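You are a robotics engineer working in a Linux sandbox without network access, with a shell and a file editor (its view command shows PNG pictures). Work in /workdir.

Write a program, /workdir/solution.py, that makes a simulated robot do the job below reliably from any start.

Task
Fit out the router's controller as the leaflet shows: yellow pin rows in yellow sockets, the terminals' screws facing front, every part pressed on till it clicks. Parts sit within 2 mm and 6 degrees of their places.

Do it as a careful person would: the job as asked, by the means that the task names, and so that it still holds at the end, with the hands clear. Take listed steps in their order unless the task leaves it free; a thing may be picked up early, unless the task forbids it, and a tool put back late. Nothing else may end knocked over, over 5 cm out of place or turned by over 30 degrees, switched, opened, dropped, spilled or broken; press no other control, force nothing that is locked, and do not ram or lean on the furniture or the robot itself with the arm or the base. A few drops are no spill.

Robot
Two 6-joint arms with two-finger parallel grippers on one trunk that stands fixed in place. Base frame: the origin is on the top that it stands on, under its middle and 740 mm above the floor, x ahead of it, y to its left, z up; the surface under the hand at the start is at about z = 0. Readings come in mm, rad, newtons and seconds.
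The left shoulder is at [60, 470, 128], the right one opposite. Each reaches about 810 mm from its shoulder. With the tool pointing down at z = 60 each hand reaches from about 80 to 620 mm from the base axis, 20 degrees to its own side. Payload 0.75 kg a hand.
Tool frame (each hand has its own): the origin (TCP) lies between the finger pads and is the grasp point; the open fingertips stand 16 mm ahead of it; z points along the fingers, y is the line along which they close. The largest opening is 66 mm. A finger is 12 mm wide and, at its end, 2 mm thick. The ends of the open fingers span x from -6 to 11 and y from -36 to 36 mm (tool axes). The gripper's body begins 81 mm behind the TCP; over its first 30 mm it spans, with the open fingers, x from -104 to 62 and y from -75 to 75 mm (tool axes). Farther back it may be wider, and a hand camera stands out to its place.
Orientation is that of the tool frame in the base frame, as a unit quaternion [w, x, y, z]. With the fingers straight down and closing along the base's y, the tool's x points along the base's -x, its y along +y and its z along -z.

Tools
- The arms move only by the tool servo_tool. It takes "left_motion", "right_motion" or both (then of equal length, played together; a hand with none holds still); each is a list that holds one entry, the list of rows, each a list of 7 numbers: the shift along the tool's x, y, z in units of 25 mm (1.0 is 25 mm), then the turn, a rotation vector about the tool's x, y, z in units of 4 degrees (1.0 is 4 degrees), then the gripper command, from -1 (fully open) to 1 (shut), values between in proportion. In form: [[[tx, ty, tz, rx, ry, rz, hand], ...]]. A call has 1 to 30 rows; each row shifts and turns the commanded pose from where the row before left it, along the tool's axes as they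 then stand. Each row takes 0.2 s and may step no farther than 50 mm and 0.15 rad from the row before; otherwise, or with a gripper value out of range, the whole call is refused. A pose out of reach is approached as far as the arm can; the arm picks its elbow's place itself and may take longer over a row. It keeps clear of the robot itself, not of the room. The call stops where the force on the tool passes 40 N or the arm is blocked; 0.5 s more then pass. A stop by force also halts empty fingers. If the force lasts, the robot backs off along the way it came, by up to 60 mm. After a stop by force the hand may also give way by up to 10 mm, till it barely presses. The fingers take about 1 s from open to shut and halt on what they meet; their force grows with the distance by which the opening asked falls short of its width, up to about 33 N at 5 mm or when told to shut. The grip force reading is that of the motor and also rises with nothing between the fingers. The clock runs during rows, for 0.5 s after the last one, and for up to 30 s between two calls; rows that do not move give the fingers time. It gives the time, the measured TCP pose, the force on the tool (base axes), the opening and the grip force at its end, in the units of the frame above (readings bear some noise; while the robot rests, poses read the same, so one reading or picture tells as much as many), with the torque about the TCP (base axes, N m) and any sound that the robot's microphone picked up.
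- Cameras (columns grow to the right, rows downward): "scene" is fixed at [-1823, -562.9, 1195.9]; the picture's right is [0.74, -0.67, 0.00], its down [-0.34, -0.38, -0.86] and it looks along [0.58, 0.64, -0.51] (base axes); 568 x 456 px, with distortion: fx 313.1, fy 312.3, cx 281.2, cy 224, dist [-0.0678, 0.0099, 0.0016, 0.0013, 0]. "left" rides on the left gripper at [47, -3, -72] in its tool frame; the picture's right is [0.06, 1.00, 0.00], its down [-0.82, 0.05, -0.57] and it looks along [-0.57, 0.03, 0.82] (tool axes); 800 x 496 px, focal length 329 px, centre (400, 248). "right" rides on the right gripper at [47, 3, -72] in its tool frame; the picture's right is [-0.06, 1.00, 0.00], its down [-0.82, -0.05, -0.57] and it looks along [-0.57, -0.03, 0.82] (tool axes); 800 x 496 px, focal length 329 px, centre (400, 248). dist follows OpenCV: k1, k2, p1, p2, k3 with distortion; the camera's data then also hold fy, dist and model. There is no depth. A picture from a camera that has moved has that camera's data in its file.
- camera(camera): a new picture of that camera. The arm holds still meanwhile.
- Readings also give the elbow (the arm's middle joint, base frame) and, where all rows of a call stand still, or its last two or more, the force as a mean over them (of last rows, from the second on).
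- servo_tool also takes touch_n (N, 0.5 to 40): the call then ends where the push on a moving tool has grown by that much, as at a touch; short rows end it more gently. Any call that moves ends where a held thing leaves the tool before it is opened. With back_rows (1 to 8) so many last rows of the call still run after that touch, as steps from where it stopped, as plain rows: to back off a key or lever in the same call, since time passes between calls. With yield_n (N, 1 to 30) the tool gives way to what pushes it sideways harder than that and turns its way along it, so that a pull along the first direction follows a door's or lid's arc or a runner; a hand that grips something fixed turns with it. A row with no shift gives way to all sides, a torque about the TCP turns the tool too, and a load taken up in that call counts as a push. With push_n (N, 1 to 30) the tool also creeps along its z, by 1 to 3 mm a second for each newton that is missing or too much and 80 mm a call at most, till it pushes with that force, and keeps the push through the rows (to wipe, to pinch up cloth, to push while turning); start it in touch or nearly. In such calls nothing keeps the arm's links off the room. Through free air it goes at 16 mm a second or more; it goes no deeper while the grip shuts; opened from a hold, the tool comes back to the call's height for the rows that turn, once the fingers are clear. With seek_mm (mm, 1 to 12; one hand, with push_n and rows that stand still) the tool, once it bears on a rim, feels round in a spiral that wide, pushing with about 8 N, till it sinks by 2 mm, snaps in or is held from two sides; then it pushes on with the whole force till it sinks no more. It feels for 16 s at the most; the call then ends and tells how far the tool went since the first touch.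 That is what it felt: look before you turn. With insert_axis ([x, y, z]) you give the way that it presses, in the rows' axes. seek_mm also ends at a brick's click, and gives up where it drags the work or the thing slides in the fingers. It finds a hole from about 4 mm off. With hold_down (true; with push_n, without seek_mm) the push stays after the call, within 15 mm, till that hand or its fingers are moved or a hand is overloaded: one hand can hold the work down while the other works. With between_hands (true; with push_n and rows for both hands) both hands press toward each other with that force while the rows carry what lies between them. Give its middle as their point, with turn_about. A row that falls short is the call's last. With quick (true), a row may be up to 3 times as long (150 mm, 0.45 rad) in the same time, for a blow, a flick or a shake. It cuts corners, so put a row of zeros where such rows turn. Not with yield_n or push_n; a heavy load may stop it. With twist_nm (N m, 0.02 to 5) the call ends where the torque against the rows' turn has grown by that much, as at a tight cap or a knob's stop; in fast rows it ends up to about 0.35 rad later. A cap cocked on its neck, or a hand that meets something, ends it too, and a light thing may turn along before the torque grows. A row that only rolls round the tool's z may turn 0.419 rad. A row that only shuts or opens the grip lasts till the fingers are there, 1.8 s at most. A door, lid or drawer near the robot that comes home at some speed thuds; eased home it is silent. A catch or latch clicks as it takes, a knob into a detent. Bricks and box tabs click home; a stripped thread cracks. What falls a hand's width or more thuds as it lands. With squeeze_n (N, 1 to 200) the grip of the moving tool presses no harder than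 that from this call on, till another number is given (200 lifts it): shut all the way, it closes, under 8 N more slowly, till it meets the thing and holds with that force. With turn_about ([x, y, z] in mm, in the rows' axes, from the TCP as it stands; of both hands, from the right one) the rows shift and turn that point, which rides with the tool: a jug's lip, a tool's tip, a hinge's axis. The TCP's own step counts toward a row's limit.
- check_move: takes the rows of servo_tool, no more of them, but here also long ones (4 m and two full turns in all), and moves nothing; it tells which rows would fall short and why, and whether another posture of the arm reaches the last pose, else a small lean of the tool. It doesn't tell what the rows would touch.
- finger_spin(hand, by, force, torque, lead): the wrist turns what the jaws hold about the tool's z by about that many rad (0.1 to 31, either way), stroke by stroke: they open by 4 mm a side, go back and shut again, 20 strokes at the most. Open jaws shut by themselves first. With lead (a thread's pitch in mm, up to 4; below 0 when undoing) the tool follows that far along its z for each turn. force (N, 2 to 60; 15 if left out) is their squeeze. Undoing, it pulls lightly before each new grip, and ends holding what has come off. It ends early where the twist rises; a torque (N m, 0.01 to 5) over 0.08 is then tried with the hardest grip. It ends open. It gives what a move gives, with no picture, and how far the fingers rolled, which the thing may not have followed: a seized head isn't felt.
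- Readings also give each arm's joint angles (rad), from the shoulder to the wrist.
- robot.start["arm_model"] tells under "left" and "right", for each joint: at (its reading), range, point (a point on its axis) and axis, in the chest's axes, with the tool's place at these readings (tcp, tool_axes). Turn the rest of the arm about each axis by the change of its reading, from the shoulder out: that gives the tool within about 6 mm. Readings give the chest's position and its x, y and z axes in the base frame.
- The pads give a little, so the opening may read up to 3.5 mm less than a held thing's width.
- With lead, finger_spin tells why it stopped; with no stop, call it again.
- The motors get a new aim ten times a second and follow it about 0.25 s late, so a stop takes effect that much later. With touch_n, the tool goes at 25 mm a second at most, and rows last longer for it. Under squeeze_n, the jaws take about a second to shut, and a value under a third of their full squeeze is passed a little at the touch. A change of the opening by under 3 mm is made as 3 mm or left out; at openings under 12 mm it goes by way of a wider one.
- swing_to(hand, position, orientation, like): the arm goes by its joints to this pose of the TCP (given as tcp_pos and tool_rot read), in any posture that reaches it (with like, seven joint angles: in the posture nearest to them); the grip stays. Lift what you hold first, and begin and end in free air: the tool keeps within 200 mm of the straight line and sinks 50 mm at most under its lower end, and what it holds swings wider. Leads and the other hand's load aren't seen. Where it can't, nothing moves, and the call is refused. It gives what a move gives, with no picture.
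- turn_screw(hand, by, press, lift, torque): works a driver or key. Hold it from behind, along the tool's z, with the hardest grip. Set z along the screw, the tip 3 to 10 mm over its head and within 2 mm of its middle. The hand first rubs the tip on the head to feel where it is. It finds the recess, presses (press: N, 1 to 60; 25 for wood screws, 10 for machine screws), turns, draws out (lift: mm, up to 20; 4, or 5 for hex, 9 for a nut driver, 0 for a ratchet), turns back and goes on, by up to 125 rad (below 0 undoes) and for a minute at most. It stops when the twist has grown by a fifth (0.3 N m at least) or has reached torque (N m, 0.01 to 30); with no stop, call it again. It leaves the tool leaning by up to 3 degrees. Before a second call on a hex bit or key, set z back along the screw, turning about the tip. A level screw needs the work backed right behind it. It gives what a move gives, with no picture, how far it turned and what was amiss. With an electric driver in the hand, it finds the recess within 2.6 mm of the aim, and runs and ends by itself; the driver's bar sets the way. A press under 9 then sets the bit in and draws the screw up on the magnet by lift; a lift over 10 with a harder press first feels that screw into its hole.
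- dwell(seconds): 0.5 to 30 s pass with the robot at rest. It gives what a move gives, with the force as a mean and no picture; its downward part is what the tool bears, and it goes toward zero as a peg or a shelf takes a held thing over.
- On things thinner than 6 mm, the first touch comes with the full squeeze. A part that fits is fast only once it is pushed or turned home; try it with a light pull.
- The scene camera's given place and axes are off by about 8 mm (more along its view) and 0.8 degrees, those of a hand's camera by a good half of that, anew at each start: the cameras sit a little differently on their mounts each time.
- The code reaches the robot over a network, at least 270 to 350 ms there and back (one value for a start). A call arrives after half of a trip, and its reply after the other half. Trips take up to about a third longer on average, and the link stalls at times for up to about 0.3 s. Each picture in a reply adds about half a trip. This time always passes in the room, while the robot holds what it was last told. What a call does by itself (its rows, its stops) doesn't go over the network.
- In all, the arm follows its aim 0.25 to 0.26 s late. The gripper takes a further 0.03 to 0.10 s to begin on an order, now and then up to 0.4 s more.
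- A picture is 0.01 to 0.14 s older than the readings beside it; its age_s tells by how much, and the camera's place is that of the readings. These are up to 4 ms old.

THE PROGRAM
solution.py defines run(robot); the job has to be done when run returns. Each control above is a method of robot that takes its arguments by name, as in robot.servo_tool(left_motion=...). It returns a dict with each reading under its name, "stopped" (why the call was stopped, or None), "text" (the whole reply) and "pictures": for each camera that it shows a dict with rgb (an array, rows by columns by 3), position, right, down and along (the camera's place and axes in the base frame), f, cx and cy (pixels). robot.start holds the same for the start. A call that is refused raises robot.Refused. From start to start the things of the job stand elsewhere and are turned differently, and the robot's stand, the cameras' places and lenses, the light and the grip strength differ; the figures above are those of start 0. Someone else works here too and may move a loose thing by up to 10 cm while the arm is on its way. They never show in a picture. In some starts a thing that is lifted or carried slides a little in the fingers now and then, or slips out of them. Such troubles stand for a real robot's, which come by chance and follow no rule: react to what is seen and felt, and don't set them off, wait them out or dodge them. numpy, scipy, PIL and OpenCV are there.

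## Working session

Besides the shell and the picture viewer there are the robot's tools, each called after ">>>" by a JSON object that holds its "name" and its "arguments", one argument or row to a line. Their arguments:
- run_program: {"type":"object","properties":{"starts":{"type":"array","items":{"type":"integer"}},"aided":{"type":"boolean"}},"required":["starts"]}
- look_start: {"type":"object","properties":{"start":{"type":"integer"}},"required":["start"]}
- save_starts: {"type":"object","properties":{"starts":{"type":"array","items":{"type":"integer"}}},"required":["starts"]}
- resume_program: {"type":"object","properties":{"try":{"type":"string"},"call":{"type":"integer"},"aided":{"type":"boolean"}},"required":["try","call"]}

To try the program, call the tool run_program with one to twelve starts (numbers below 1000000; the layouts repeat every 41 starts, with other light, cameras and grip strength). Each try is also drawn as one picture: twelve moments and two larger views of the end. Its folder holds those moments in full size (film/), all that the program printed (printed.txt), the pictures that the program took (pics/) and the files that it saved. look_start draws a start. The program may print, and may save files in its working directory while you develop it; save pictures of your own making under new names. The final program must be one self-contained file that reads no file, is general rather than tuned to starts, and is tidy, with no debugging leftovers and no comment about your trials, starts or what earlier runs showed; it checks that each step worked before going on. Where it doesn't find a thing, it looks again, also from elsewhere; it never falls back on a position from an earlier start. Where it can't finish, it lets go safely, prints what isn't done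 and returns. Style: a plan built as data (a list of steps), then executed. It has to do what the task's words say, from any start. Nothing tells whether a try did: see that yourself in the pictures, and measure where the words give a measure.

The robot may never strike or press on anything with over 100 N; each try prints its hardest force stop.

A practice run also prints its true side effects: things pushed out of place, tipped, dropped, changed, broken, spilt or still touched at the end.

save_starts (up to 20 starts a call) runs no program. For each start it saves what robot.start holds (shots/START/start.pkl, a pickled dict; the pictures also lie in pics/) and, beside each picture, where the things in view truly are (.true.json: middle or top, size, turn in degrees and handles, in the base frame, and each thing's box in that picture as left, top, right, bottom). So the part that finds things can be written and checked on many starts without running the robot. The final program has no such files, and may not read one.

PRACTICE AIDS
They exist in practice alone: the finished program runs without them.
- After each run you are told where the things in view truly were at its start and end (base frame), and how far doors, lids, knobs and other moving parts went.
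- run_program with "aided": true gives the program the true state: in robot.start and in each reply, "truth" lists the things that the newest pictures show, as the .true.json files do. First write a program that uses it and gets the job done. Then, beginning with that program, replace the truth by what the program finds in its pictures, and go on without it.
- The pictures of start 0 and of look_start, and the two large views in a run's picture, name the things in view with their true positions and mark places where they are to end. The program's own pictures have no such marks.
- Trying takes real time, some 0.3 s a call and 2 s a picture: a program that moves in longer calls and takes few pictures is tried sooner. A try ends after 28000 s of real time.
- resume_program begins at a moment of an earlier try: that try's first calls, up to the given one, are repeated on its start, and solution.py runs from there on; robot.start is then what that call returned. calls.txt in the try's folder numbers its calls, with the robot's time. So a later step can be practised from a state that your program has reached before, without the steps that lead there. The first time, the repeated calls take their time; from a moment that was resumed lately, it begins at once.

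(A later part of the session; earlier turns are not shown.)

```bash
cd /workdir/dev; cat src/i_arm.py rec.py
```

```text
# ---------------------------------------------------------------- the arms

SAG = np.array([0, 3.3, 2.2, 0, 0, 0]) * 1e-3
STIFFNESS = np.array([145., 225., 280., 53., 70., 36.])
BAND, BAND_PER_LOAD = np.array([1.4, 7.5, 4.5, .9, 1.5, 0]) * 1e-3, np.array([0, 1.4, 0, 0, 0, 0]) * 1e-3
WIGGLE = np.outer([-1, 1, -1, 1, 0], np.radians([0, 0, 0, 0, 0, 1.4]))
SIGNS = {'left': np.array([-1, 1, 1, -1, 1, -1]), 'right': np.ones(6)}
WIDEST = 66.


class Trouble(Exception):
    """A step did not work out."""


def eased(rows):
    """Shares of a way that takes so many rows at full speed, starting and ending gently."""
    count = int(np.ceil(rows)) + 2
    speed = np.minimum(np.minimum(np.arange(1, count + 1) / 2, np.arange(count, 0, -1) ** 1.5 / 6), 1)
    return np.cumsum(speed) / speed.sum()


class Arm:
    """One arm: its joint readings q, the aim that its motors were given, and the part that it holds.

    Friction keeps a joint still while its aim is within a band, so moves lead by that much and then let up.
    Very small steps are not passed on to the motors, so the last rows of a move also wiggle the wrist a little.
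    """

    def __init__(self, robot, side, calibration):
        self.robot, self.side, self.calibration = robot, side, calibration
        self.q = self.opening = self.part = self.hold = None
        self.bias, self.band, self.clicks, self.pushing = np.zeros(6), BAND.copy(), 0, 0.
        self.read(robot.start)
        self.aim, self.sure, self.width = self.q, False, WIDEST
        self.mount = inv(forward(side, self.q)) @ camera_pose(robot.start['pictures'][side])

    @property
    def tool(self):
        return self.calibration.tool(self.side, self.q)

    @property
    def grasp(self):
        return Grasp(inv(self.hold), self.opening + 1)

    def bodies(self, q, opening=None):
        """Forearm, hand and load at these readings."""
        _, points, _ = chain(self.side, self.calibration.true_joints(self.side, q))
        hand = [hand_corners(round(opening or max(self.width, self.opening)))]
        if self.part:
            hand.append(apply(self.hold, self.part.kind.hull))
        return np.concatenate([beam(points[2], points[3], 42)[None], apply(self.calibration.tool(self.side, q), np.concatenate(hand))])

    def neutral(self, q):
        """The aim at which the motors just bear the arm's weight at these readings."""
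        return q - SAG * weight_torques(self.side, q) + self.bias

    def read(self, reply):
        """The joint readings are rounded more coarsely than the tool's place, which therefore refines them."""
        q = np.delete(reply[self.side + '_joint angles'], 2) * SIGNS[self.side]
        tool, points, axes = chain(self.side, q)
        J = np.cross(axes, tool[:3, 3] - points)
        self.q = q + J @ np.linalg.solve(J.T @ J + 1e4 * EYE, reply[self.side + '_tcp_pos'] - tool[:3, 3])
        self.opening = reply[self.side + '_opening']
        self.listen(reply)

    def listen(self, reply):
        self.clicks += any(word in str(reply.get('heard')) for word in ('snap', 'click'))

    def shoot(self):
        reply = self.robot.camera(camera=self.side)
        picture = reply['pictures'][self.side]
        self.listen(reply)
        self.q = inverse(self.side, camera_pose(picture) @ inv(self.mount))
        return Shot(self.side, self.q, self.opening, picture['rgb'][::-1, ::-1])

    def settle(self):
        """In free air, make the motors' aim known again."""
        self.bias = np.zeros(6)
        aim = self.neutral(self.q)
        T = forward(self.side, aim)
        try:
            self.read(self.robot.swing_to(hand=self.side, position=T[:3, 3].tolist(),
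                                          orientation=np.roll(Rotation.from_matrix(T[:3, :3]).as_quat(), 1).tolist(),
                                          like=np.insert(aim * SIGNS[self.side], 2, 0).tolist()))
        except self.robot.Refused:
            return
        self.aim, self.sure = aim, True

    def send(self, aims):
        rows, T = [], forward(self.side, self.aim)
        for aim in aims:
            goal = forward(self.side, aim)
            mm, deg = gap(T, goal)
            for left in range(int(max(mm / 49, deg / 8.4)) + 1, 0, -1):
                x = unstep(inv(T) @ goal) / left
                rows.append(np.r_[x[:3] / 25, np.degrees(x[3:]) / 4, 1 - 2 * self.width / WIDEST].tolist())
                T = T @ step(x)
        for first in range(0, len(rows), 30):
            reply = self.robot.servo_tool(**{self.side + '_motion': [rows[first:first + 30]]})
            self.read(reply)
            if reply['stopped'] or any('out of reach' in key for key in reply):
                self.aim, self.sure, self.pushing = self.neutral(self.q), False, 0.
                raise Trouble(f'the {self.side} arm was held up')
        self.aim = aims[-1]

    def follow(self, way, free=True):
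        """Go through joint readings, one for each row; in free air, learn from where the joints come to rest."""
        aims, before, sense = [], self.q, np.zeros(6)
        for q in way:
            moved = np.abs(q - before) > 5e-4
            sense, before = np.where(moved, np.sign(q - before), sense), np.where(moved, q, before)
            aims.append(self.neutral(q) + sense * (self.band + BAND_PER_LOAD * np.abs(weight_torques(self.side, q))))
        aims = np.array(aims + aims[-1:] * 2 + [self.neutral(way[-1]) if free else aims[-1]] * 2)
        if free or not self.part or self.part.kind.shape.radius < 30:
            aims[-len(WIGGLE):] += WIGGLE
        self.pushing = 0.
        self.send(aims)
        DEBUG('follow', None, miss=way[-1] - self.q, sense=sense, free=free, bias=self.bias.copy(), band=self.band.copy(), arm=self.side, q=self.q)
        if free:
            miss = np.clip(way[-1] - self.q, -6e-3, 6e-3)
            self.bias += .35 * miss
            self.band[1:3] = np.clip(self.band + .15 * miss * sense, 0, 2 * BAND)[1:3]

    def sweep(self, goal):
        """Go to these readings with all joints turning evenly."""
        poses = [forward(self.side, q) for q in np.linspace(self.q, goal, 9)]
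        mm, deg = 8 * np.max([gap(a, b) for a, b in zip(poses, poses[1:])], 0)
        self.follow([self.q + t * (goal - self.q) for t in eased(max(mm / 44, deg / 7.8))])

    def slide(self, T, free=True):
        """Bring the tool to a pose in a straight line; slowly if it is to touch something."""
        here = self.tool
        mm, deg = gap(here, T)
        way = [self.calibration.joints(self.side, blend(here, T, t)) for t in eased(max(mm / (12 if free else 3), deg / 6))]
        if any(q is None for q in way):
            raise Trouble(f'the {self.side} arm does not reach')
        self.follow(way, free)

    def press(self, force, point, depth=0.):
        """Push straight down on a point with about this force (N), following it by some depth as it gives."""
        _, points, axes = chain(self.side, self.q)
        torques = np.cross(axes, point - points) @ -UP / 1000
        flex = (force - self.pushing) * self.calibration.terms[self.side][6:12]
        q = self.calibration.joints(self.side, shift(z=-depth) @ self.tool)
        goal, self.pushing = self.neutral(q) + torques * (force / STIFFNESS + flex), force
        self.send([self.aim + t * (goal - self.aim) for t in (.3, .6, .85, 1, 1, 1, 1)])

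    def grip(self, width):
        self.width = float(np.clip(width, 0, WIDEST))
        self.send([self.aim])

# ---- dev recorder
import pickle, time
LOG=[];COUNTER=[0]
class Rec:
    def __init__(s,robot): s.r=robot; s.start=robot.start; s.Refused=robot.Refused; LOG.append(dict(kind='start',o={k:v for k,v in robot.start.items() if k!='pictures'}))
    def __getattr__(s,n):
        f=getattr(s.r,n)
        def g(**k):
            if CELL: SNAPS[COUNTER[0]]=snapshot(CELL[0])
            t=time.time(); o=f(**k); COUNTER[0]+=1
            LOG.append(dict(kind=n,args=k,o={a:b for a,b in o.items() if a!='pictures'},real=time.time()-t,call=COUNTER[0],cpu=time.process_time())); return o
        return g
def note(**k): LOG.append(dict(kind='note',**k))
def save(): pickle.dump(LOG,open('log.pkl','wb'));pickle.dump(SNAPS,open('snaps.pkl','wb'))
CELL=[];SNAPS={}
def snapshot(c):
    sc=c.scene
    return pickle.dumps(dict(terms=sc.calibration.terms,marks=sc.calibration.marks,scene={k:v for k,v in vars(sc).items() if k not in('calibration','parts','mistaken')},
        parts=[{**vars(p),'kind':p.kind.name,'seat':SEATS.index(p.seat) if p.seat else None} for p in sc.parts],
        arms={s:{**{k:v for k,v in vars(a).items() if k not in('robot','calibration')},'part':sc.parts.index(a.part) if a.part in sc.parts else None} for s,a in c.arms.items()}))
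def restore(robot,blob):
    d=pickle.loads(blob);c=Fitter.__new__(Fitter);c.searched=[];sc=c.scene=Scene();sc.calibration.terms=d['terms'];sc.calibration.marks=d['marks'];vars(sc).update(d['scene']);c.arms={}
    for v in d['parts']:
        p=Part.__new__(Part);vars(p).update(v);p.kind=KINDS[v['kind']];p.seat=None if v['seat'] is None else SEATS[v['seat']];sc.parts.append(p)
    for s,v in d['arms'].items():
        a=c.arms[s]=Arm.__new__(Arm);vars(a).update(v);a.robot=robot;a.calibration=sc.calibration;a.part=None if v['part'] is None else sc.parts[v['part']]
    c.planner=Planner(sc,c.arms);return c
def f6(T): return np.r_[T[:3,3],np.degrees(rotvec(T))].round(1).tolist()
def DEBUG(tag,shot,**k):
    e=dict(kind='debug',tag=tag,call=COUNTER[0]);txt=''
    if shot is not None: e.update(side=shot.side,q=shot.q,opening=shot.opening,tool=shot.tool,camera=shot.camera,bodies=shot.bodies)
    for a,b in k.items():
        if a=='seen': e.update(T=b.T,trust=b.trust,covariance=b.covariance);txt+=f' trust {b.trust:.2f} share {b.share:.2f}'
        elif a=='kind': e['name']=b.name;txt+=' '+b.name
        elif a=='scene':
            e.update(mounts=b.mounts,greys=b.greys,terms={s:x.copy() for s,x in b.calibration.terms.items()},marks={s:x.copy() for s,x in b.calibration.marks.items()},leaflet=b.leaflet,parts=[(p.kind.name,p.T,p.trust) for p in b.parts])
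            txt+=f" board {b.calibration.marks['board'].round(2)} "+' '.join(f'{p.kind.name[:3]}{p.centre.round().astype(int).tolist()}{p.trust:.2f}' for p in b.parts).replace(', ',',')
        else:
            e[a]=b
            if a not in('before','T','covariance'): txt+=f' {a} {np.round(b,2).tolist() if isinstance(b,(float,np.ndarray,np.floating)) else b}'
    if 'before' in e:
        F=shot.tool if tag in('inspect','close_in') else np.eye(4);m=KINDS[e['name']].shape.middle if 'name' in e else np.zeros(3);x=offset(e['T'],e['before'],m)
        txt+=f" moved {np.r_[x[:3]@F[:3,:3],np.degrees(x[3:]@F[:3,:3])].round(1).tolist()}"
    LOG.append(e)
    if tag not in('survey','follow'): print(COUNTER[0],tag+txt,flush=True)
```

View /workdir/runs/018_start0/film.png

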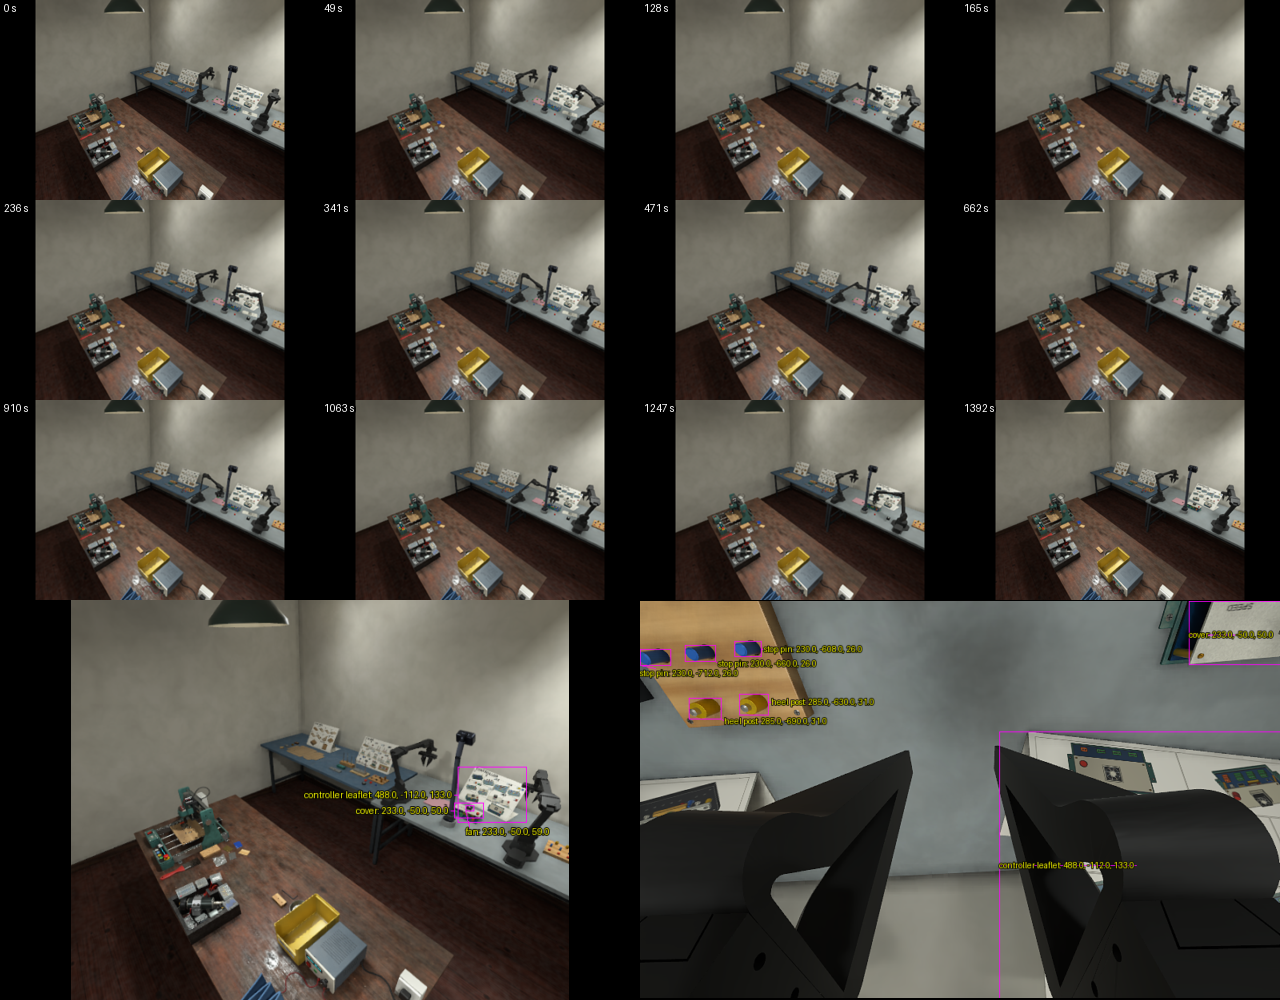

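```bash
cd /workdir/dev; cat src/j_planner.py
```

```text
# ---------------------------------------------------------------- grasps

FINGERTIP = np.array([2.6, 0., 16.])


class Grasp:
    """A way to hold a part: the tool's pose in the part's frame, the width held, and how unsteady the hold is."""

    def __init__(self, T, width, cost=0.):
        self.T, self.width, self.cost = T, round(width, 1), cost

    def hand(self, *spares):
        return apply(self.T, np.concatenate([hand_corners(self.width + spares[0])]
                                            + [finger_corners(self.width + spare) for spare in spares[1:]]))


@functools.lru_cache(None)
def grasps(kind):
    """All ways in which the fingertips can lie on one of a part's pads."""
    found, hull, grid = [], Solids(kind.hull), np.linspace(-.95, .95, 20)
    angles = range(-30, 31, 15) if kind.stands else range(-180, 180, 15)
    for axis, pad, cost in kind.pads:
        middle, half, along = pad.mean(0), np.ptp(pad, axis=0) / 2, EYE[1 - axis]
        face = middle + half * (grid[:, None, None] * along + grid[:, None] * UP).reshape(-1, 3)
        for angle, across in itertools.product(np.radians(angles), (EYE[axis], -EYE[axis])):
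            ahead = along * np.sin(angle) - UP * np.cos(angle)
            R = np.array([np.cross(across, ahead), across, ahead]).T
            wide, width, deep = half @ np.abs(R) * [1, 2, 1]
            for depth, aside in itertools.product((3.3, 4.6, 6.5, 9, 12), (0,) if kind.stands else (0, -3.5, 3.5, -7, 7)):
                if depth > 2 * deep + 3 or abs(aside) > max(wide - 2, 0):
                    continue
                T = pose(R, middle + R @ ([aside, 0, depth - deep] - FINGERTIP))
                x, _, z = (FINGERTIP - apply(inv(T), face)).T
                touched = (z > 1.5) & (np.abs(x) < 4.7 + .28 * z)
                area = touched.mean() * 4 * half[2] * (half @ along)
                if area > 9 and Solids(apply(T, finger_corners(width + 1, front=17))).clearance(hull, 1) > 0:
                    found.append(Grasp(T, width, cost + 28 / area + .05 * abs(face[touched].mean(0) @ along)))
    spins = kind.twins[:len(kind.twins) // 2] if kind.shape.round[0] else kind.twins[:1]
    return [Grasp(spin @ grasp.T, grasp.width, grasp.cost) for spin in spins for grasp in found]


# ---------------------------------------------------------------- planning

EASY_LOW = np.array([-2.9, -1.7, .58, -2.9, .22, -2.92])
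EASY_HIGH = np.array([2.9, 1.16, 2.85, 2.9, 2.1, 2.92])
ROBOT = Solids(STAND)
OTHER = {'left': 'right', 'right': 'left'}
HOVER, STAND_OFF = 38., 60.
MEETING_TURNS = [rz(a) @ ry(tilt) @ rz(roll - a) @ DOWN for tilt in (0, 22, 45, 68, 90)
                 for a in range(0, 360 if tilt else 1, 30) for roll in range(0, 360, 20)]
MEETING_PLACES = [(x, y, 175) for x in (210, 280) for y in (-90, 0, 90)]


def strain(q):
    """How near the joints are to their ends; infinite beyond them."""
    room = -np.ones(1) if q is None else np.minimum(q - EASY_LOW, EASY_HIGH - q)
    return np.inf if room.min() < 0 else float((np.maximum(1 - room / .3, 0) ** 2).sum())


def shortfall(value, wanted):
    return max(1 - value / wanted, 0) ** 2


def home(side):
    return pose(DOWN, (280, np.sign(SHOULDER[side][1]) * 390, 270))


class Option:
    """One arm's grasp of a part at some place, the opening to come and go with, and what speaks against it.

    approach is the tool's pose in the part's frame before the fingers shut; seat and twin tell where the part goes.
    """

    def __init__(self, cost, side, grasp, opening):
        self.cost, self.side, self.grasp, self.opening = cost, side, grasp, opening
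        self.approach, self.seat, self.twin = grasp.T, None, None


def cheapest_first(options):
    return sorted(filter(None, options), key=lambda option: option.cost)


class Planner:
    """Works out grasps, hand-overs, views and routes that keep clear of everything known."""

    def __init__(self, scene, arms):
        self.scene, self.arms, self.calibration = scene, arms, scene.calibration

    def room(self, *without, arm=None):
        bodies = [SURROUNDINGS, STAND, self.scene.obstacles(*without, *(arm.part for arm in self.arms.values()))]
        if arm:
            other = self.arms[OTHER[arm.side]]
            bodies.append(other.bodies(other.q))
        return Solids(np.concatenate(bodies))

    def reach(self, side, *poses):
        return max(strain(self.calibration.joints(side, T)) for T in poses)

    def option(self, side, place, grasp, room, slack=0.):
        """How well a hand can be on a part that rests at this place, if it can."""
        T = place @ grasp.T
        if T[2, 2] > -.76 or strain(inverse(side, T @ shift(z=-10))) > 9 and norm(T[:3, 3] - SHOULDER[side]) > 720:
            return None
        cost = grasp.cost + 4 * (1 + T[2, 2]) + self.reach(side, T, T @ shift(z=-HOVER), shift(z=HOVER) @ T)
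        if cost == np.inf:
            return None
        body = Solids(apply(T, hand_corners(grasp.width + 8)[2:])).clearance(room, 15)
        tips = Solids(apply(T, finger_corners(grasp.width + 4.5))).clearance(room, 2)
        if body < 2 - slack or tips < .2 - slack:
            return None
        openings = []
        for spare, penalty in ((14, 0), (8.5, .35), (4.5, 1.2)):
            opening = min(grasp.width + spare, WIDEST)
            beside = Solids(apply(T, finger_corners(opening, front=13.5))).clearance(room, 3)
            openings.append((penalty + 2.5 * shortfall(beside, 2.7), opening))
            if beside > 2.5:
                break
        penalty, opening = min(openings)
        penalty += 4 * shortfall(Solids(apply(T, HAND_BODY)).clearance(ROBOT, 40), 40)
        return Option(cost + penalty + shortfall(body, 15) + .4 * shortfall(tips, 2), side, grasp, opening)

    def picks(self, side, part, place, slack):
        """The ways to take a part from a place; one that leans may be taken askew, as the fingers will right it."""
        room, options = self.room(part), []
        for grasp in grasps(part.kind):
            slope = np.degrees(np.arcsin(np.clip((place @ grasp.T)[2, 1], -1, 1)))
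            for skew in {0, np.clip(slope, -18, 18) * (8 < abs(slope) < 58)}:
                approach = grasp.T @ shift(z=13) @ pose(rx(skew)) @ shift(z=-13)
                option = self.option(side, place @ approach @ inv(grasp.T), grasp, room, slack)
                if option:
                    option.approach = approach
                    option.cost += abs(skew) / 14 + part.doubt(side, grasp)
                    options.append(option)
        return cheapest_first(options)

    def seating(self, side, grasp, seats, room, slack=0.):
        """The best of the seats for a part held in this way, if any can be reached."""
        options = []
        for seat in seats:
            for twin in seat.kind.twins:
                option = self.option(side, self.scene.fixture('board') @ seat.T @ twin, grasp, room, slack)
                if option:
                    option.seat, option.twin = seat, twin
                    options.append(option)
        return min(options, key=lambda option: option.cost, default=None)

    def tamping(self, part):
        """The best way to set the fingertips on top of a part."""
        width = {'cover': 42, 'fan': 24}.get(part.kind.name, 0)
        top, room = part.kind.shape.points[:, 2].max() * UP, self.room(part)
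        tips = [Grasp(pose(rz(a) @ ry(tilt) @ DOWN, top) @ shift(*-FINGERTIP), width)
                for a in range(0, 360, 90) for tilt in (0, -15, 15)]
        options = cheapest_first(self.option(side, part.T, grasp, room, 2) for side in self.arms for grasp in tips)
        if not options:
            raise Trouble(f'the top of the {part.kind.name} cannot be reached')
        return options[0]

    def seatings(self, side, part, seats):
        room = self.room(part)
        options = [self.seating(side, grasp, seats, room) for grasp in grasps(part.kind) if grasp.T[2, 2] < -.76]
        for option in filter(None, options):
            option.cost += part.doubt(side, option.grasp)
        return cheapest_first(options)

    def blocker(self, seats, held=None):
        """A loose part that is in the way of these seats, if there is one."""
        above = Solids([apply(self.scene.fixture('board') @ shift(z=z) @ seat.T, seat.kind.hull) for seat in seats for z in (0, 15)])
        near = [(Solids(part.hull).clearance(above, 60), part) for part in self.scene.loose()
                if part.trust > .3 and part is not held]
        distance, part = min(near, key=lambda pair: pair[0], default=(60, None))
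        if distance < 8 or (distance < 60 and not any(self.seatings(side, Part(seats[0].kind), seats) for side in self.arms)):
            return part
        return None

    @staticmethod
    def crossing(giver, taker):
        """The cost of two hands holding one part at once, and the opening that the second comes with."""
        if giver.T[:3, 2] @ taker.T[:3, 2] > .4:
            return np.inf, None
        first, choices = Solids(giver.hand(2, 9)), []
        for spare, penalty in ((14, 0), (9, .35)):
            hand = taker.hand(spare, 2)
            fingers = Solids(hand).clearance(first, 4)
            if fingers > .8:
                body = Solids(hand[4:-2]).clearance(first, 20)
                choices.append((penalty + 2.5 * shortfall(fingers, 4) + shortfall(body, 20), taker.width + spare))
            if not .8 < fingers < 3:
                break
        return min(choices, default=(np.inf, None))

    def best_pair(self, firsts, seconds, tries=2500):
        """The cheapest pair of a giver's and a taker's option, with the taker's opening for the hand-over."""
        best = (np.inf, None, None, None)
        pairs = [(a.cost + b.cost, a, b) for a in firsts for b in seconds if a.grasp.T[:3, 2] @ b.grasp.T[:3, 2] < .4]
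        for cost, a, b in sorted(pairs, key=lambda pair: pair[0])[:tries]:
            if cost > best[0] - .15:
                break
            extra, opening = self.crossing(a.grasp, b.grasp)
            if cost + extra < best[0]:
                best = cost + extra, a, b, opening
        return best

    def from_table(self, part, place, seats):
        """The best way to pick a part up, counting what has to follow: its cost and the option."""
        ways, room = [], self.room(part)
        for slack in (0, 1.2, 2.4):
            picks = {side: self.picks(side, part, place, slack) for side in self.arms}
            if any(picks.values()):
                break
        for side, options in picks.items():
            for pick in options:
                if ways and pick.cost + pick.grasp.cost > min(way[0] for way in ways):
                    break
                seating = self.seating(side, pick.grasp, seats, room) if pick.grasp.T[2, 2] < -.76 else None
                ways.append((pick.cost + (seating.cost if seating else 12 + pick.cost), pick))
        for side, options in picks.items():
            if options and not part.kind.stands and min(way[0] for way in ways) > 6:
                cost, pick, _, _ = self.best_pair(options, self.seatings(OTHER[side], part, seats))
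                ways.append((cost + 3, pick))
        return min(ways, key=lambda way: way[0], default=(np.inf, None))

    def free_spots(self, part):
        """Level places with room around them, those that both hands reach well first."""
        room, spots = self.room(), []
        size = part.kind.shape.radius + 3
        for x, y in itertools.product(range(90, 460, 30), range(-360, 361, 30)):
            corners = block((x - size, x + size), (y - size, y + size), (0, 1))
            level = self.scene.ground(corners[0])
            if all(self.scene.ground(corner) == level for corner in corners[:4]):
                near = np.maximum(room.low - [x, y, 0], [x, y, 0] - room.high)[room.high[:, 2] > level + 1, :2]
                spare = norm(np.maximum(near, 0)).min() - size
                if spare > 0 and norm(self.scene.fixture('board')[:2, 3] - [x, y]) > 120:
                    spots.append((6 * shortfall(spare, 50) + np.hypot((x - 240) / 200, y / 130), (x, y, level)))
        return [spot for _, spot in sorted(spots)]

    def depot(self, arm, grasp):
        """Where and how to lay a held part down so that it is easy to take from there: its pose, and the option."""
        part, room, choices = arm.part, self.room(), []
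        middle, seats = part.kind.shape.middle, self.scene.open_seats(part.kind)
        for rank, spot in enumerate(self.free_spots(part)):
            for R in STANDING[::6] if part.kind.stands else FLAT[::3]:
                points = (part.kind.hull.reshape(-1, 3) - middle) @ R.T
                lowest = points[:, 2].min()
                place = pose(R, np.add(spot, -lowest * UP) - R @ middle)
                option = self.option(arm.side, place, grasp, room, 1.5)
                if option:
                    footing = np.ptp(points[points[:, 2] < lowest + 2.5, :2] @ R[:2], axis=0)
                    option.cost += .1 * rank + 12 * (np.sort(footing)[1] < -.6 * lowest) + 2 * (R[2, 2] < .9)
                    choices.append((place, option))
            if choices and rank > 2:
                break
        best, back = [], None if choices else self.option(arm.side, part.found_at, grasp, room, 3)
        if back:
            return part.found_at, back
        for place, option in sorted(choices, key=lambda choice: choice[1].cost):
            if len(best) < 6 and all(gap(place, other)[1] > 40 for _, other, _ in best):
                best.append((option.cost + min(self.from_table(part, place, seats)[0], 40), place, option))
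        if not best:
            raise Trouble(f'there is no room to lay the {part.kind.name} down')
        return min(best, key=lambda choice: choice[0])[1:]

    def meeting(self, giver, taker, grasp):
        """Where to hold a part so that the other hand can take it with this grasp: the giver's readings."""
        between, choices = inv(grasp.T) @ inv(giver.hold), []
        for R, place in itertools.product(MEETING_TURNS, MEETING_PLACES):
            T = pose(R, place)
            given = T @ between
            if given[2, 2] < .3 and given[1, 2] * SHOULDER[giver.side][1] < 150:
                qs = inverse(taker.side, T), inverse(giver.side, given)
                cost = sum(map(strain, qs))
                if cost < np.inf:
                    choices.append((cost + .5 * R[2, 2] + sum(.1 * q[3] ** 2 + .03 * q[5] ** 2 + .5 * shortfall(q[4], .9)
                                                              for q in qs), T, given))
        room = self.room()
        for _, T, given in sorted(choices, key=lambda choice: choice[0])[:60]:
            if (self.reach(taker.side, T, T @ shift(z=-STAND_OFF)) < 1.5
                    and self.reach(giver.side, given, given @ shift(z=-STAND_OFF)) < 1.5):
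                qs = self.calibration.joints(giver.side, given), self.calibration.joints(taker.side, T)
                a, b = giver.bodies(qs[0]), taker.bodies(qs[1])
                if (min(Solids(a).clearance(room), Solids(b).clearance(room)) > 24
                        and min(Solids(a[:1]).clearance(Solids(b)), Solids(b[:1]).clearance(Solids(a))) > 24):
                    return qs[0]
        raise Trouble('the hands cannot meet')

    def view(self, centre, distance, earlier, part=None):
        """An arm and its readings for a clear, slanting look at a place, unlike the earlier directions."""
        choices, room = [], self.room(part)
        points = centre + (CORNERS * [40, 40, 0] if part is None else
                           .35 * np.ptp(part.kind.shape.points, axis=0) * CORNERS @ part.T[:3, :3].T)
        for arm, yaw, tilt in itertools.product(self.arms.values(), range(-180, 180, 20), (-25, -10, 5, 20, 35)):
            R, mount = rz(yaw) @ ry(-tilt) @ DOWN, self.scene.mounts[arm.side]
            line = R @ ry(-28) @ UP
            T = pose(R, centre - distance * line - R @ mount[:3, 3])
            q = self.calibration.joints(arm.side, T)
            if strain(q) < np.inf:
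                cost = strain(q) + abs(tilt - 7) / 25 + .15 * np.abs(q - arm.q).sum() + norm(T[:2, 3] - SHOULDER[arm.side][:2]) / 400
                cost += sum(2 * shortfall(norm(line - other), .7) for other in earlier)
                if part and 'terminal' in part.kind.name:
                    cost += 1.5 * (1 - abs(line @ part.T[:3, 0]))
                choices.append((cost + 4 * room.hide((T @ mount)[:3, 3], points).mean(), arm, q, line))
        for _, arm, q, line in sorted(choices, key=lambda choice: choice[0]):
            bodies = Solids(arm.bodies(q, WIDEST))
            if bodies.clearance(room) > 16 and bodies.clearance(ROBOT, 40) > 30:
                return arm, q, line
        raise Trouble('there is no clear view')

    def route(self, arm, goal):
        """Joint readings to go through, one after the other, so as to keep clear of everything."""
        room = self.room(arm=arm)
        ends = [(self.calibration.tool(arm.side, q), Solids(arm.bodies(q)).clearance(room)) for q in (arm.q, goal)]

        def around(T):
            moves = [shift(z=45) @ T, T @ shift(z=-60), shift(z=110) @ T,
                     shift(*(70 * unit(home(arm.side)[:3, 3] - T[:3, 3]) + 50 * UP)) @ T]
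            return [q for q in (self.calibration.joints(arm.side, T) for T in moves) if strain(q) < np.inf]

        @functools.lru_cache(None)
        def clear(i, j):
            for q in np.linspace(nodes[i], nodes[j], 3 + int(np.abs(nodes[i] - nodes[j]) @ [30, 30, 22, 12, 12, 7]))[1:]:
                at = self.calibration.tool(arm.side, q)
                need = min([20] + [had - 2.5 + .25 * max(gap(T, at)[0] - 4, 0) for T, had in ends])
                if Solids(arm.bodies(q)).clearance(room, 21) < need:
                    return False
            return True

        leaving, coming = around(ends[0][0]), around(ends[1][0])
        hubs = [np.r_[inverse(arm.side, shift(x, -np.sign(SHOULDER[arm.side][1]) * y) @ home(arm.side))[:5], roll]
                for x, y in ((0, 0), (-50, 170)) for roll in ((arm.q[5] + goal[5]) / 2, arm.q[5], goal[5])]
        nodes, first = [arm.q, goal, *leaving, *hubs, *coming], np.cumsum([2, len(leaving), len(hubs), len(coming)])
        stages = [[()] + [(i,) for i in range(a, b)] for a, b in zip(first, first[1:])]
        paths = [(0, *a, *b, *c, 1) for a, b, c in itertools.product(*stages)]
        for path in sorted(paths, key=lambda path: sum(.4 + np.abs(nodes[i] - nodes[j]).max() for i, j in zip(path, path[1:]))):
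            if all(clear(i, j) for i, j in zip(path, path[1:])):
                return [nodes[i] for i in path[1:]]
        trees, chance = ({0: (0,)}, {1: (1,)}), np.random.default_rng(len(nodes))
        for turn in range(1200):
            tree, other = trees[turn % 2], trees[1 - turn % 2]
            i = chance.choice(list(tree))
            nodes.append(nodes[i] + chance.normal(0, [1, .7, 1, 1.5, 1.5, 1.5]) * chance.choice([.04, .12, .3]))
            new = len(nodes) - 1
            if strain(nodes[new]) < np.inf and clear(i, new):
                tree[new] = tree[i] + (new,)
                j = min(other, key=lambda j: norm(nodes[j] - nodes[new]))
                if clear(new, j):
                    path = tree[new] + other[j][::-1]
                    return [nodes[i] for i in (path[::-1] if turn % 2 else path)[1:]]
        raise Trouble(f'the {arm.side} arm has no clear way')
```

```bash
cd /workdir/dev; export OMP_NUM_THREADS=1 OPENBLAS_NUM_THREADS=1; python3 sm.py 018_start5 505 572; cat tr.py ov.py | head -60
```

```text
505 check power t0.85 s1.00 [0.1,-0,0.6,0,-0.2,0.4]
505 gauge [0.12,-0.01,0.56] worst 0.17 tilt 0.05
505 SEATED clicked True miss 0.17 height 0.56 t0.8500000238418579
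Fitted: power.
507 examine cover t0.96 s1.00 [-0.4,0.5,0.5,0.3,0,-0.1]
507 PICK cover right cost 0.31 at [283,-407,7] tilt 0.23 width 46.6 opening 60.6 lean 0.23
509 close_in cover t0.61 s0.40 [-0.7,0.3,-0.2,0,-0.1,0.2]
511 close_in cover t0.53 s0.32 [-0.4,0.5,0.1,-0,-0,0]
513 gripped opening 46.2 width 46.6 miss [-0.22,-0.26,0.7]
515 inspect cover t0.45 s0.24 px 0.21 gain 1.0 [-0.9,-0.1,-0,0.1,-0.3,-0]
515 SEAT cover right cost 0.0 y 0.0 opening 61.2 tool [0.1,-1.9,21.3,-127.2,-127.2,-0.3]
518 board edges 0.0 [0,0,0,0,0,0]
Trying again: the board is not where it was.
521 inspect cover t0.45 s0.24 px 0.76 gain 1.0 [-0,-0,-0,-0,-0,-0]
521 SEAT cover right cost 0.0 y 0.0 opening 61.2 tool [0.1,-1.9,21.3,-127.2,-127.2,-0.3]
523 board edges 0.0 [0,0,0,0,0,0]
Trying again: the board is not where it was.
525 inspect cover t0.44 s0.24 px 1.74 gain 1.0 [0,-0,-0,-0,-0,-0]
525 PUT cover right place [90,-210,0,0,0,30]
532 examine cover t0.97 s0.91 [-1.3,1.5,-2.4,-0.3,-0.2,0.1]
532 PICK cover right cost 0.31 at [89,-208,5] tilt 0.38 width 46.6 opening 60.6 lean 0.38
534 close_in cover t0.86 s0.88 [-0.8,0,-0.7,-0.1,-0.1,0.1]
536 close_in cover t0.83 s0.84 [0,-0.2,-0.3,0,-0,0]
538 gripped opening 46.2 width 46.6 miss [-0.3,1.12,0.18]
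540 inspect cover t0.65 s0.77 px 0.01 gain 1.0 [-0.1,0,0,-0.1,-0.1,0]
540 SEAT cover right cost 0.0 y 0.0 opening 61.2 tool [2.8,0,21.9,0.1,-179.8,0.1]
543 board edges 0.0 [0,0,0,0,0,0]
Trying again: the board is not where it was.
546 inspect cover t0.76 s0.77 px 0.24 gain 1.0 [0,-0,0,0,0,-0]
546 SEAT cover right cost 0.0 y 0.0 opening 61.2 tool [2.8,0,21.9,0.1,-179.8,0.1]
548 board edges 0.0 [0,0,0,0,0,0]
Trying again: the board is not where it was.
551 inspect cover t0.78 s0.77 px 0.43 gain 0.9900000095367432 [0,-0,0,0,0,-0]
551 PUT cover right place [90,-210,0,0,0,0]
557 examine cover t0.95 s0.98 [-2.2,0.3,-2.2,-0.3,-0.2,0.3]
557 PICK cover right cost 0.31 at [88,-210,5] tilt 0.37 width 46.6 opening 60.6 lean 0.37
559 close_in cover t0.62 s0.41 [-0.2,0,-0.7,0,-0.2,0.1]
561 close_in cover t0.56 s0.33 [0.1,-0,0,0,-0,0]
563 gripped opening 46.2 width 46.6 miss [0.57,0.79,0.87]
565 inspect cover t0.45 s0.24 px 0.06 gain 1.0 [0.4,-0,0.2,-0.1,-0,0.4]
565 SEAT cover right cost 0.0 y 0.0 opening 61.2 tool [-0.1,2.4,21.3,127.6,-126.8,0.5]
568 board edges 0.52 [0.4,0.4,-0.2,0,-0.3,0]
568 inspect cover t0.45 s0.24 px 1.89 gain 1.0 [0,0,-0,-0,0,0]
568 gauge [0.74,-2.67,28.66] worst 2.83 tilt 0.63
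570 board edges 0.46 [-0.8,0.2,-0.6,-0.1,-0.1,0.1]
570 inspect cover t0.44 s0.24 px 3.36 gain 0.9800000190734863 [0,0,0,-0,0.2,0]
570 gauge [1.34,-3.7,11.93] worst 4.34 tilt 1.71
# tr.py run name from to : truth and forces
from dv import *
L=load(sys.argv[1]);name=sys.argv[2];a,b=map(int,sys.argv[3:5]);last=None
for e in L:
    if 'call' in e and isinstance(e.get('o'),dict) and a<=e['call']<=b:
        o=e['o']
        if e['kind']=='camera':
            t=[(t['centre'],t['yaw'],t['tilt']) for t in o.get('truth',[]) if name in t['name']] if isinstance(o.get('truth'),list) else o.get('truth');print(e['call'],'truth',str(t).replace('.0','').replace(' ',''))
        elif e['kind']=='servo_tool':
            s='left' if 'left_motion' in e['args'] else 'right';print(e['call'],s[0],len(e['args'][s+'_motion'][0]),o[s+'_tcp_pos'],'F',o[s+'_force'],'op',o[s+'_opening'],o[s+'_grip_force'],o.get('heard',''),(o['stopped'] or '')[:90])
# ov.py run sel... : overlays of debug entries. sel = call number or tag[:name]
from dv import *
def entries(run):
    L=load(run);d=glob.glob(f'/workdir/runs/{run}*')[0];S=[e for e in L if e['kind']=='debug' and e['tag']=='surveyed']
    F=sorted((f for f in glob.glob(d+'/pics/*.png') if '/000_' not in f),key=lambda f:int(f.split('/')[-1].split('_')[0]));C=[e['call'] for e in L if e['kind']=='camera']
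    return L,dict(zip(C,F[-len(C):])),(S[0] if S else None)
def shot_of(d,e,S):
    f=d[e['call']];s=Shot(e['side'],e['q'],e['opening'],cv2.imread(f)[::-1,::-1,::-1]);s.develop(S['greys'][e['side']]);s.tool=e['tool'];s.camera=e['camera'];s.bodies=e['bodies']
    if s.bodies is not None: s.hidden=s.covered(s.bodies,1).astype(np.uint8)
    return s
if __name__=='__main__':
    L,d,S=entries(sys.argv[1]);mode=sys.argv[2];ims=[];D=[e for e in L if e['kind']=='debug' and 'camera' in e]
    for sel in sys.argv[3:]:
        t,*n=sel.split(':');E=[e for e in D if (str(e['call'])==t or e['tag']==t) and (not n or n[0] in e.get('name','board'))]
        for call in sorted({e['call'] for e in E}):
            es=[e for e in E if e['call']==call];s=shot_of(d,es[0],S);items=[(KINDS[e['name']].shape if 'name' in e else ASSEMBLY if e.get('covered') else BOARD,e['T']) for e in es if 'T' in e];txt=f"{call} {es[0]['tag']} {es[0].get('trust',0):.2f}"
            if mode[0]=='c':
                items=items[::-1];txt=f"{call} {es[-1]['tag']} {es[-1].get('trust',0):.2f}";n=int(mode[1:] or 260);p=project(apply(inv(s.camera)@items[0][1],items[0][0].points));r=np.ptp(p,axis=0).max()/2+18
                ims.append(cv2.resize(draw(s.image,items,s.camera,n/2/r,crop=r,blockers=Solids(s.bodies),txt=txt),(n,n),interpolation=cv2.INTER_AREA))
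            elif not items: ims.append(cv2.resize(bgr(s.image,.8),None,fx=float(mode),fy=float(mode)))
            else: ims.append(draw(s.image,items,s.camera,float(mode),blockers=Solids(s.bodies),crop=False,txt=txt))
    out('o',ims,min(len(ims),1560//int(mode[1:] or 260) if mode[0]=='c' else max(1,int(2/float(mode)))))
```

```bash
cd /workdir/dev; export OMP_NUM_THREADS=1 OPENBLAS_NUM_THREADS=1; python3 ov.py 018_start5 0.6 518 543 568 570 573 576; cat src/c_vision.py src/e_find.py
```

```text
# ---------------------------------------------------------------- pictures (turned upright, fingers at the top)

FOCAL, CENTRE, WIDTH, HEIGHT = 329.2, np.array([399.5, 247.5]), 800, 496


def project(points):
    return points[..., :2] / np.maximum(points[..., 2:], 1e-3) * FOCAL + CENTRE


def sight_lines(pixels):
    return np.concatenate([(pixels - CENTRE) / FOCAL, np.ones(pixels.shape[:-1] + (1,))], -1)


def in_frame(pixels, border=6):
    return (np.abs(pixels - CENTRE) < CENTRE - border).all(-1)


def sample(image, pixels, how=cv2.INTER_LINEAR):
    grid = pixels.astype(np.float32)
    return cv2.remap(image, grid[..., 0], grid[..., 1], how, borderMode=cv2.BORDER_REPLICATE)


def camera_pose(picture):
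    axes = np.array([-np.asarray(picture['right']), -np.asarray(picture['down']), picture['along']]).T
    return pose(square_up(axes), picture['position'])


def table_grey(images):
    """The table's colour as this camera shows it."""
    pixels = np.concatenate([image[300::4, ::4].reshape(-1, 3) for image in images]).astype(np.float32)
    plain = pixels[(pixels.min(1) > 70) & (pixels.max(1) < 185) & (np.ptp(pixels, axis=1) < .2 * pixels.max(1))]
    return np.median(plain, 0)


def spread(mm, deg):
    """Covariance of a pose from its standard deviations along and about the axes."""
    return np.diag(np.r_[np.ones(3) * mm, np.radians(np.ones(3) * deg)] ** 2)


def nudge(T, x, about):
    """T shifted by x[:3] and turned by x[3:] about a point, all in the outer frame."""
    R = rot(x[3:])
    return pose(R, about + x[:3] - R @ about) @ T


def offset(T, origin, point):
    """The nudge that takes the pose origin to T, about a point of the thing."""
    return np.r_[apply(T, point) - apply(origin, point), rotvec(T[:3, :3] @ origin[:3, :3].T)]


def visible_edges(shape, T, camera, blockers, clear=1.8):
    """The shape's edge points that a camera can see, with the materials on their two sides."""
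    V = inv(camera) @ T
    back = inv(V)
    eye = back[:3, 3]
    P, tangent, owner = shape.outline(eye)
    C = apply(V, P)
    at = project(C)
    run = project(apply(V, P + .1 * tangent)) - at
    ok = (C[:, 2] > 20) & in_frame(at) & (norm(run) * C[:, 2] / FOCAL > .025)
    ok[ok] = shape.cast(eye, sight_lines(at[ok]) @ back[:3, :3].T)[0] > C[ok, 2] - .4
    ok[ok] = ~blockers.hide(camera[:3, 3], apply(T, P[ok]))
    P, at, owner, normal = P[ok], at[ok], owner[ok], unit(run[ok])[:, ::-1] * [-1, 1]
    probes = at + np.array([-clear, -.3, .3, clear])[:, None, None] * normal
    depth, piece, face = (a.reshape(4, -1) for a in shape.cast(eye, sight_lines(probes.reshape(-1, 2)) @ back[:3, :3].T))
    depth, material = np.minimum(depth, 1e5), shape.material[piece]
    same = (material[1:] == material[:-1]) & ((piece[1:] < 0) | (
        (face[1:] == face[:-1]) & (np.abs(np.diff(depth, axis=0)) < [[8], [1.5], [8]])))
    ok = same[0] & ~same[1] & same[2] & (piece[1:3] == owner).any(0) & (material[1:3] != MATERIAL['pins']).all(0)
    return P[ok], at[ok], normal[ok], material[1:3, ok], owner[ok]


def find_edges(image, at, normal, sides, reach):
    """Look along each normal for the step between the two materials: where it is, and how sure that is."""
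    offsets = np.arange(-reach - 2, reach + 2.01, .5)
    line = at[:, None] + offsets[:, None] * normal[:, None]
    along = (normal[:, ::-1] * [1, -1])[:, None]
    profile = sum(sample(image, line + k * along, cv2.INTER_CUBIC) for k in (-1, 0, 1)) / 3
    slope = norm(profile[:, 2:] - profile[:, :-2])
    a, b, c = slope[:, 1:-3], slope[:, 2:-2], slope[:, 3:-1]
    index = colour_index(profile)
    belief = 1
    for own, other, colours in ((sides[0], sides[1], index[:, :-6]), (sides[1], sides[0], index[:, 6:])):
        belief = belief * np.where(own[:, None] >= 0, .1 + .9 * SUITS[own[:, None], colours],
                                   1 - .6 * SUITS[other[:, None], colours])
    score = ((b > a) & (b >= c)) * np.sqrt(np.minimum(b, 30)) * belief * np.exp(-(offsets[3:-3] / reach) ** 2)
    best = np.arange(len(at)), score.argmax(1)
    a, b, c = a[best], b[best], c[best]
    found = offsets[3:-3][best[1]] + np.clip(.25 * (a - c) / np.minimum(a - 2 * b + c, -1e-6), -.5, .5)
    return at + found[:, None] * normal, np.clip((b - 3) / 9, 0, 1) * belief[best] ** .4 * (score[best] > 0)


def edge_gradient(points, normal, camera):
    """How far each edge point moves along its normal in the picture as it moves in space."""
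    C = apply(inv(camera), points)
    return np.c_[normal, -(normal * C[:, :2]).sum(1) / C[:, 2]] * (FOCAL / C[:, 2:]) @ camera[:3, :3].T


def fit(shape, T, covariance, image, camera, blockers, plain, reaches, start=None):
    """Lay the shape's edges on the picture's, given a prior pose: new pose, covariance and share of edges met.

    Its outline counts by the weights in plain, which are low where something of the same colour lies behind it.
    """
    prior, stiffness, quality = T, np.linalg.inv(covariance), 0.
    T = T if start is None else start
    H, view = stiffness, inv(camera)
    for reach in reaches:
        P, at, normal, sides, _ = visible_edges(shape, T, camera, blockers)
        if len(P) < 12:
            return prior, covariance, 0.
        target, sure = find_edges(image, at, normal, sides, reach)
        worth = np.where((sides < 0).any(0), plain[at[:, 1].astype(int), at[:, 0].astype(int)], 1)
        for _ in range(3):
            W, middle = apply(T, P), apply(T, shape.middle)
            miss = ((target - project(apply(view, W))) * normal).sum(1)
            g = edge_gradient(W, normal, camera)
            J = np.c_[g, np.cross(W - middle, g)]
            weight = worth * sure / (1 + (miss / (.25 * reach)) ** 2) * 3 / reach
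            H = stiffness + J.T @ (J * weight[:, None])
            T = nudge(T, np.linalg.solve(H, J.T @ (weight * miss) - stiffness @ offset(T, prior, shape.middle)), middle)
        quality = float(worth @ (np.minimum(2 * sure, 1) * (np.abs(miss) < .8)) / (worth.sum() + 5))
    return T, np.linalg.inv(H), quality


def fit_fingers(image, mount, opening):
    """Where the camera sits on the hand, from the outline of the fingers: pose, covariance and share of edges met."""
    grey = image.mean(2)
    dark = cv2.morphologyEx((grey < 72).astype(np.uint8), cv2.MORPH_OPEN, np.ones((3, 3), np.uint8))
    _, labels, stats, _ = cv2.connectedComponentsWithStats(dark)
    rows, columns = np.nonzero((stats[labels, cv2.CC_STAT_AREA] > 8000) & (dark > 0))
    corners = finger_corners(opening, back=-15.)
    tips, lines = corners[:, 7], []
    for tip in tips:
        side = np.sign(project(apply(inv(mount), tip))[0] - CENTRE[0])
        own = (columns - CENTRE[0]) * side > 0
        if not own.any():
            return mount, spread(6, .5), 0.
        i = np.argmax(np.where(own, rows - .35 * side * columns, -1e9))
        lines.append(unit(mount[:3, :3] @ sight_lines(np.array([columns[i], rows[i]], float))))
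    across = [EYE - np.outer(d, d) for d in lines]
    prior, stiffness = mount, np.linalg.inv(spread(8, .5))
    mount = pose(mount, np.linalg.solve(sum(across), sum(A @ tip for A, tip in zip(across, tips))))
    share = np.linspace(.12, .88, 16)[:, None]
    edges = [(c[i], c[j], c.mean(0)) for c in corners for i, j in ((4, 0), (4, 6), (7, 3))]
    P = np.concatenate([a + share * (b - a) for a, b, _ in edges])
    ahead, inside = (np.repeat(x, len(share), 0) for x in ([b - a for a, b, _ in edges], [m for _, _, m in edges]))
    sides = np.tile([[MATERIAL['black']], [-1]], len(P))
    for reach in (10, 7, 4, 3, 2, 2):
        at, view = project(apply(inv(mount), P)), inv(mount)
        normal = unit(project(apply(view, P + .01 * ahead)) - at)[:, ::-1] * [-1, 1]
        normal *= np.sign((normal * (at - project(apply(view, inside)))).sum(1))[:, None]
        target, sure = find_edges(image, at, normal, sides, reach)
        for _ in range(3):
            miss = ((target - project(apply(inv(mount), P))) * normal).sum(1)
            g = -edge_gradient(P, normal, mount)
            J = np.c_[g, np.cross(P - mount[:3, 3], g)]
            weight = sure / (1 + (miss / (.25 * reach)) ** 2)
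            H = stiffness + J.T @ (J * weight[:, None])
            x = np.linalg.solve(H, J.T @ (weight * miss) - stiffness @ offset(mount, prior, np.zeros(3)))
            mount = nudge(mount, x, mount[:3, 3])
    return mount, np.linalg.inv(H), float(np.mean((sure > .3) & (np.abs(miss) < 1)))


# ---------------------------------------------------------------- finding things in a picture

class Shot:
    """A picture from one hand's camera, with that arm's joint readings."""

    def __init__(self, side, q, opening, rgb):
        self.side, self.q, self.opening, self.rgb = side, q, opening, rgb
        self.image = self.index = self.tool = self.camera = self.bodies = self.hidden = None
        self.plain = np.ones((HEIGHT, WIDTH), np.float32)

    def develop(self, grey):
        self.image = cv2.GaussianBlur(self.rgb.astype(np.float32) * (128 / grey).astype(np.float32), (0, 0), .6)
        self.index = colour_index(self.image)

    def place(self, tool, mount, others=NOTHING):
        """Set where the picture was taken from, and which bodies besides the fingers stand in the view."""
        self.tool, self.camera = tool, tool @ mount
        self.bodies = np.concatenate([apply(tool, finger_outline(self.opening)), others])
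        self.hidden = self.covered(self.bodies, 1).astype(np.uint8)

    def fit(self, shape, T, covariance, reaches, others=NOTHING, start=None):
        return fit(shape, T, covariance, self.image, self.camera, Solids(np.concatenate([self.bodies, others])),
                   self.plain, reaches, start)

    def pixels(self, points):
        return project(apply(inv(self.camera), points))

    def ground(self, pixels, height):
        """Where the sight lines through these pixels meet a level plane."""
        rays = sight_lines(np.asarray(pixels, float)) @ self.camera[:3, :3].T
        return self.camera[:3, 3] + rays * (height - self.camera[2, 3]) / np.minimum(rays[..., 2:], -.05)

    def covered(self, corners, grow=0):
        """Mask of the pixels that these bodies cover."""
        mask = np.zeros((HEIGHT, WIDTH), np.uint8)
        for body in apply(inv(self.camera), np.reshape(corners, (-1, 8, 3))):
            front, behind = body[body[:, 2] > 3], body[body[:, 2] <= 3]
            if len(front):
                cuts = [a + (b - a) * (a[2] - 3) / (a[2] - b[2]) for a in front for b in behind]
                outline = np.clip(project(np.array([*front, *cuts])), -2e4, 2e4).round().astype(np.int32)
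                cv2.fillConvexPoly(mask, cv2.convexHull(outline), 1)
        return cv2.dilate(mask, np.ones((2 * grow + 1, 2 * grow + 1), np.uint8)) > 0


def find_plate(shots, suits, size, height, turns, near=-100., far=700.):
    """The best place for a level rectangle of one colour: its pose on the table, and how well it matches."""
    pitch, corner = 4., np.array([-100., -600.])
    grid = np.stack(np.meshgrid(np.arange(200), np.arange(300), indexing='ij'), -1) * pitch + corner
    total, count = 0, 0
    for shot in shots:
        points = apply(inv(shot.camera), np.dstack([grid, np.full(grid.shape[:2], height)]))
        at = project(points)
        seen = in_frame(at) & (points[..., 2] > 20) & (sample(shot.hidden, at, cv2.INTER_NEAREST) == 0)
        total, count = total + (2 * sample(cv2.blur(suits[shot.index], (3, 3)), at) - 1) * seen, count + seen
    plan = (total / np.maximum(count, 1)).astype(np.float32)
    reach = int(norm(np.array(size)) / 2 / pitch) + 6
    cells = np.stack(np.meshgrid(*[np.arange(-reach, reach + 1)] * 2, indexing='ij'), -1) * pitch
    best = (-1., None)
    for turn in turns:
        outside = (np.abs(cells @ rz(turn)[:2, :2]) - np.array(size) / 2).max(2)
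        inner, ring = outside < 0, (outside > 0) & (outside < 20)
        score = cv2.filter2D(plan, -1, (inner * 1. - ring) / (inner.sum() + ring.sum()), borderType=cv2.BORDER_CONSTANT)
        score[(grid[..., 0] < near) | (grid[..., 0] > far)] = -.5
        cell = np.unravel_index(score.argmax(), score.shape)
        if score[cell] > best[0]:
            best = (float(score[cell]), pose(rz(turn), (*grid[cell], 0)))
    return best[::-1]
```

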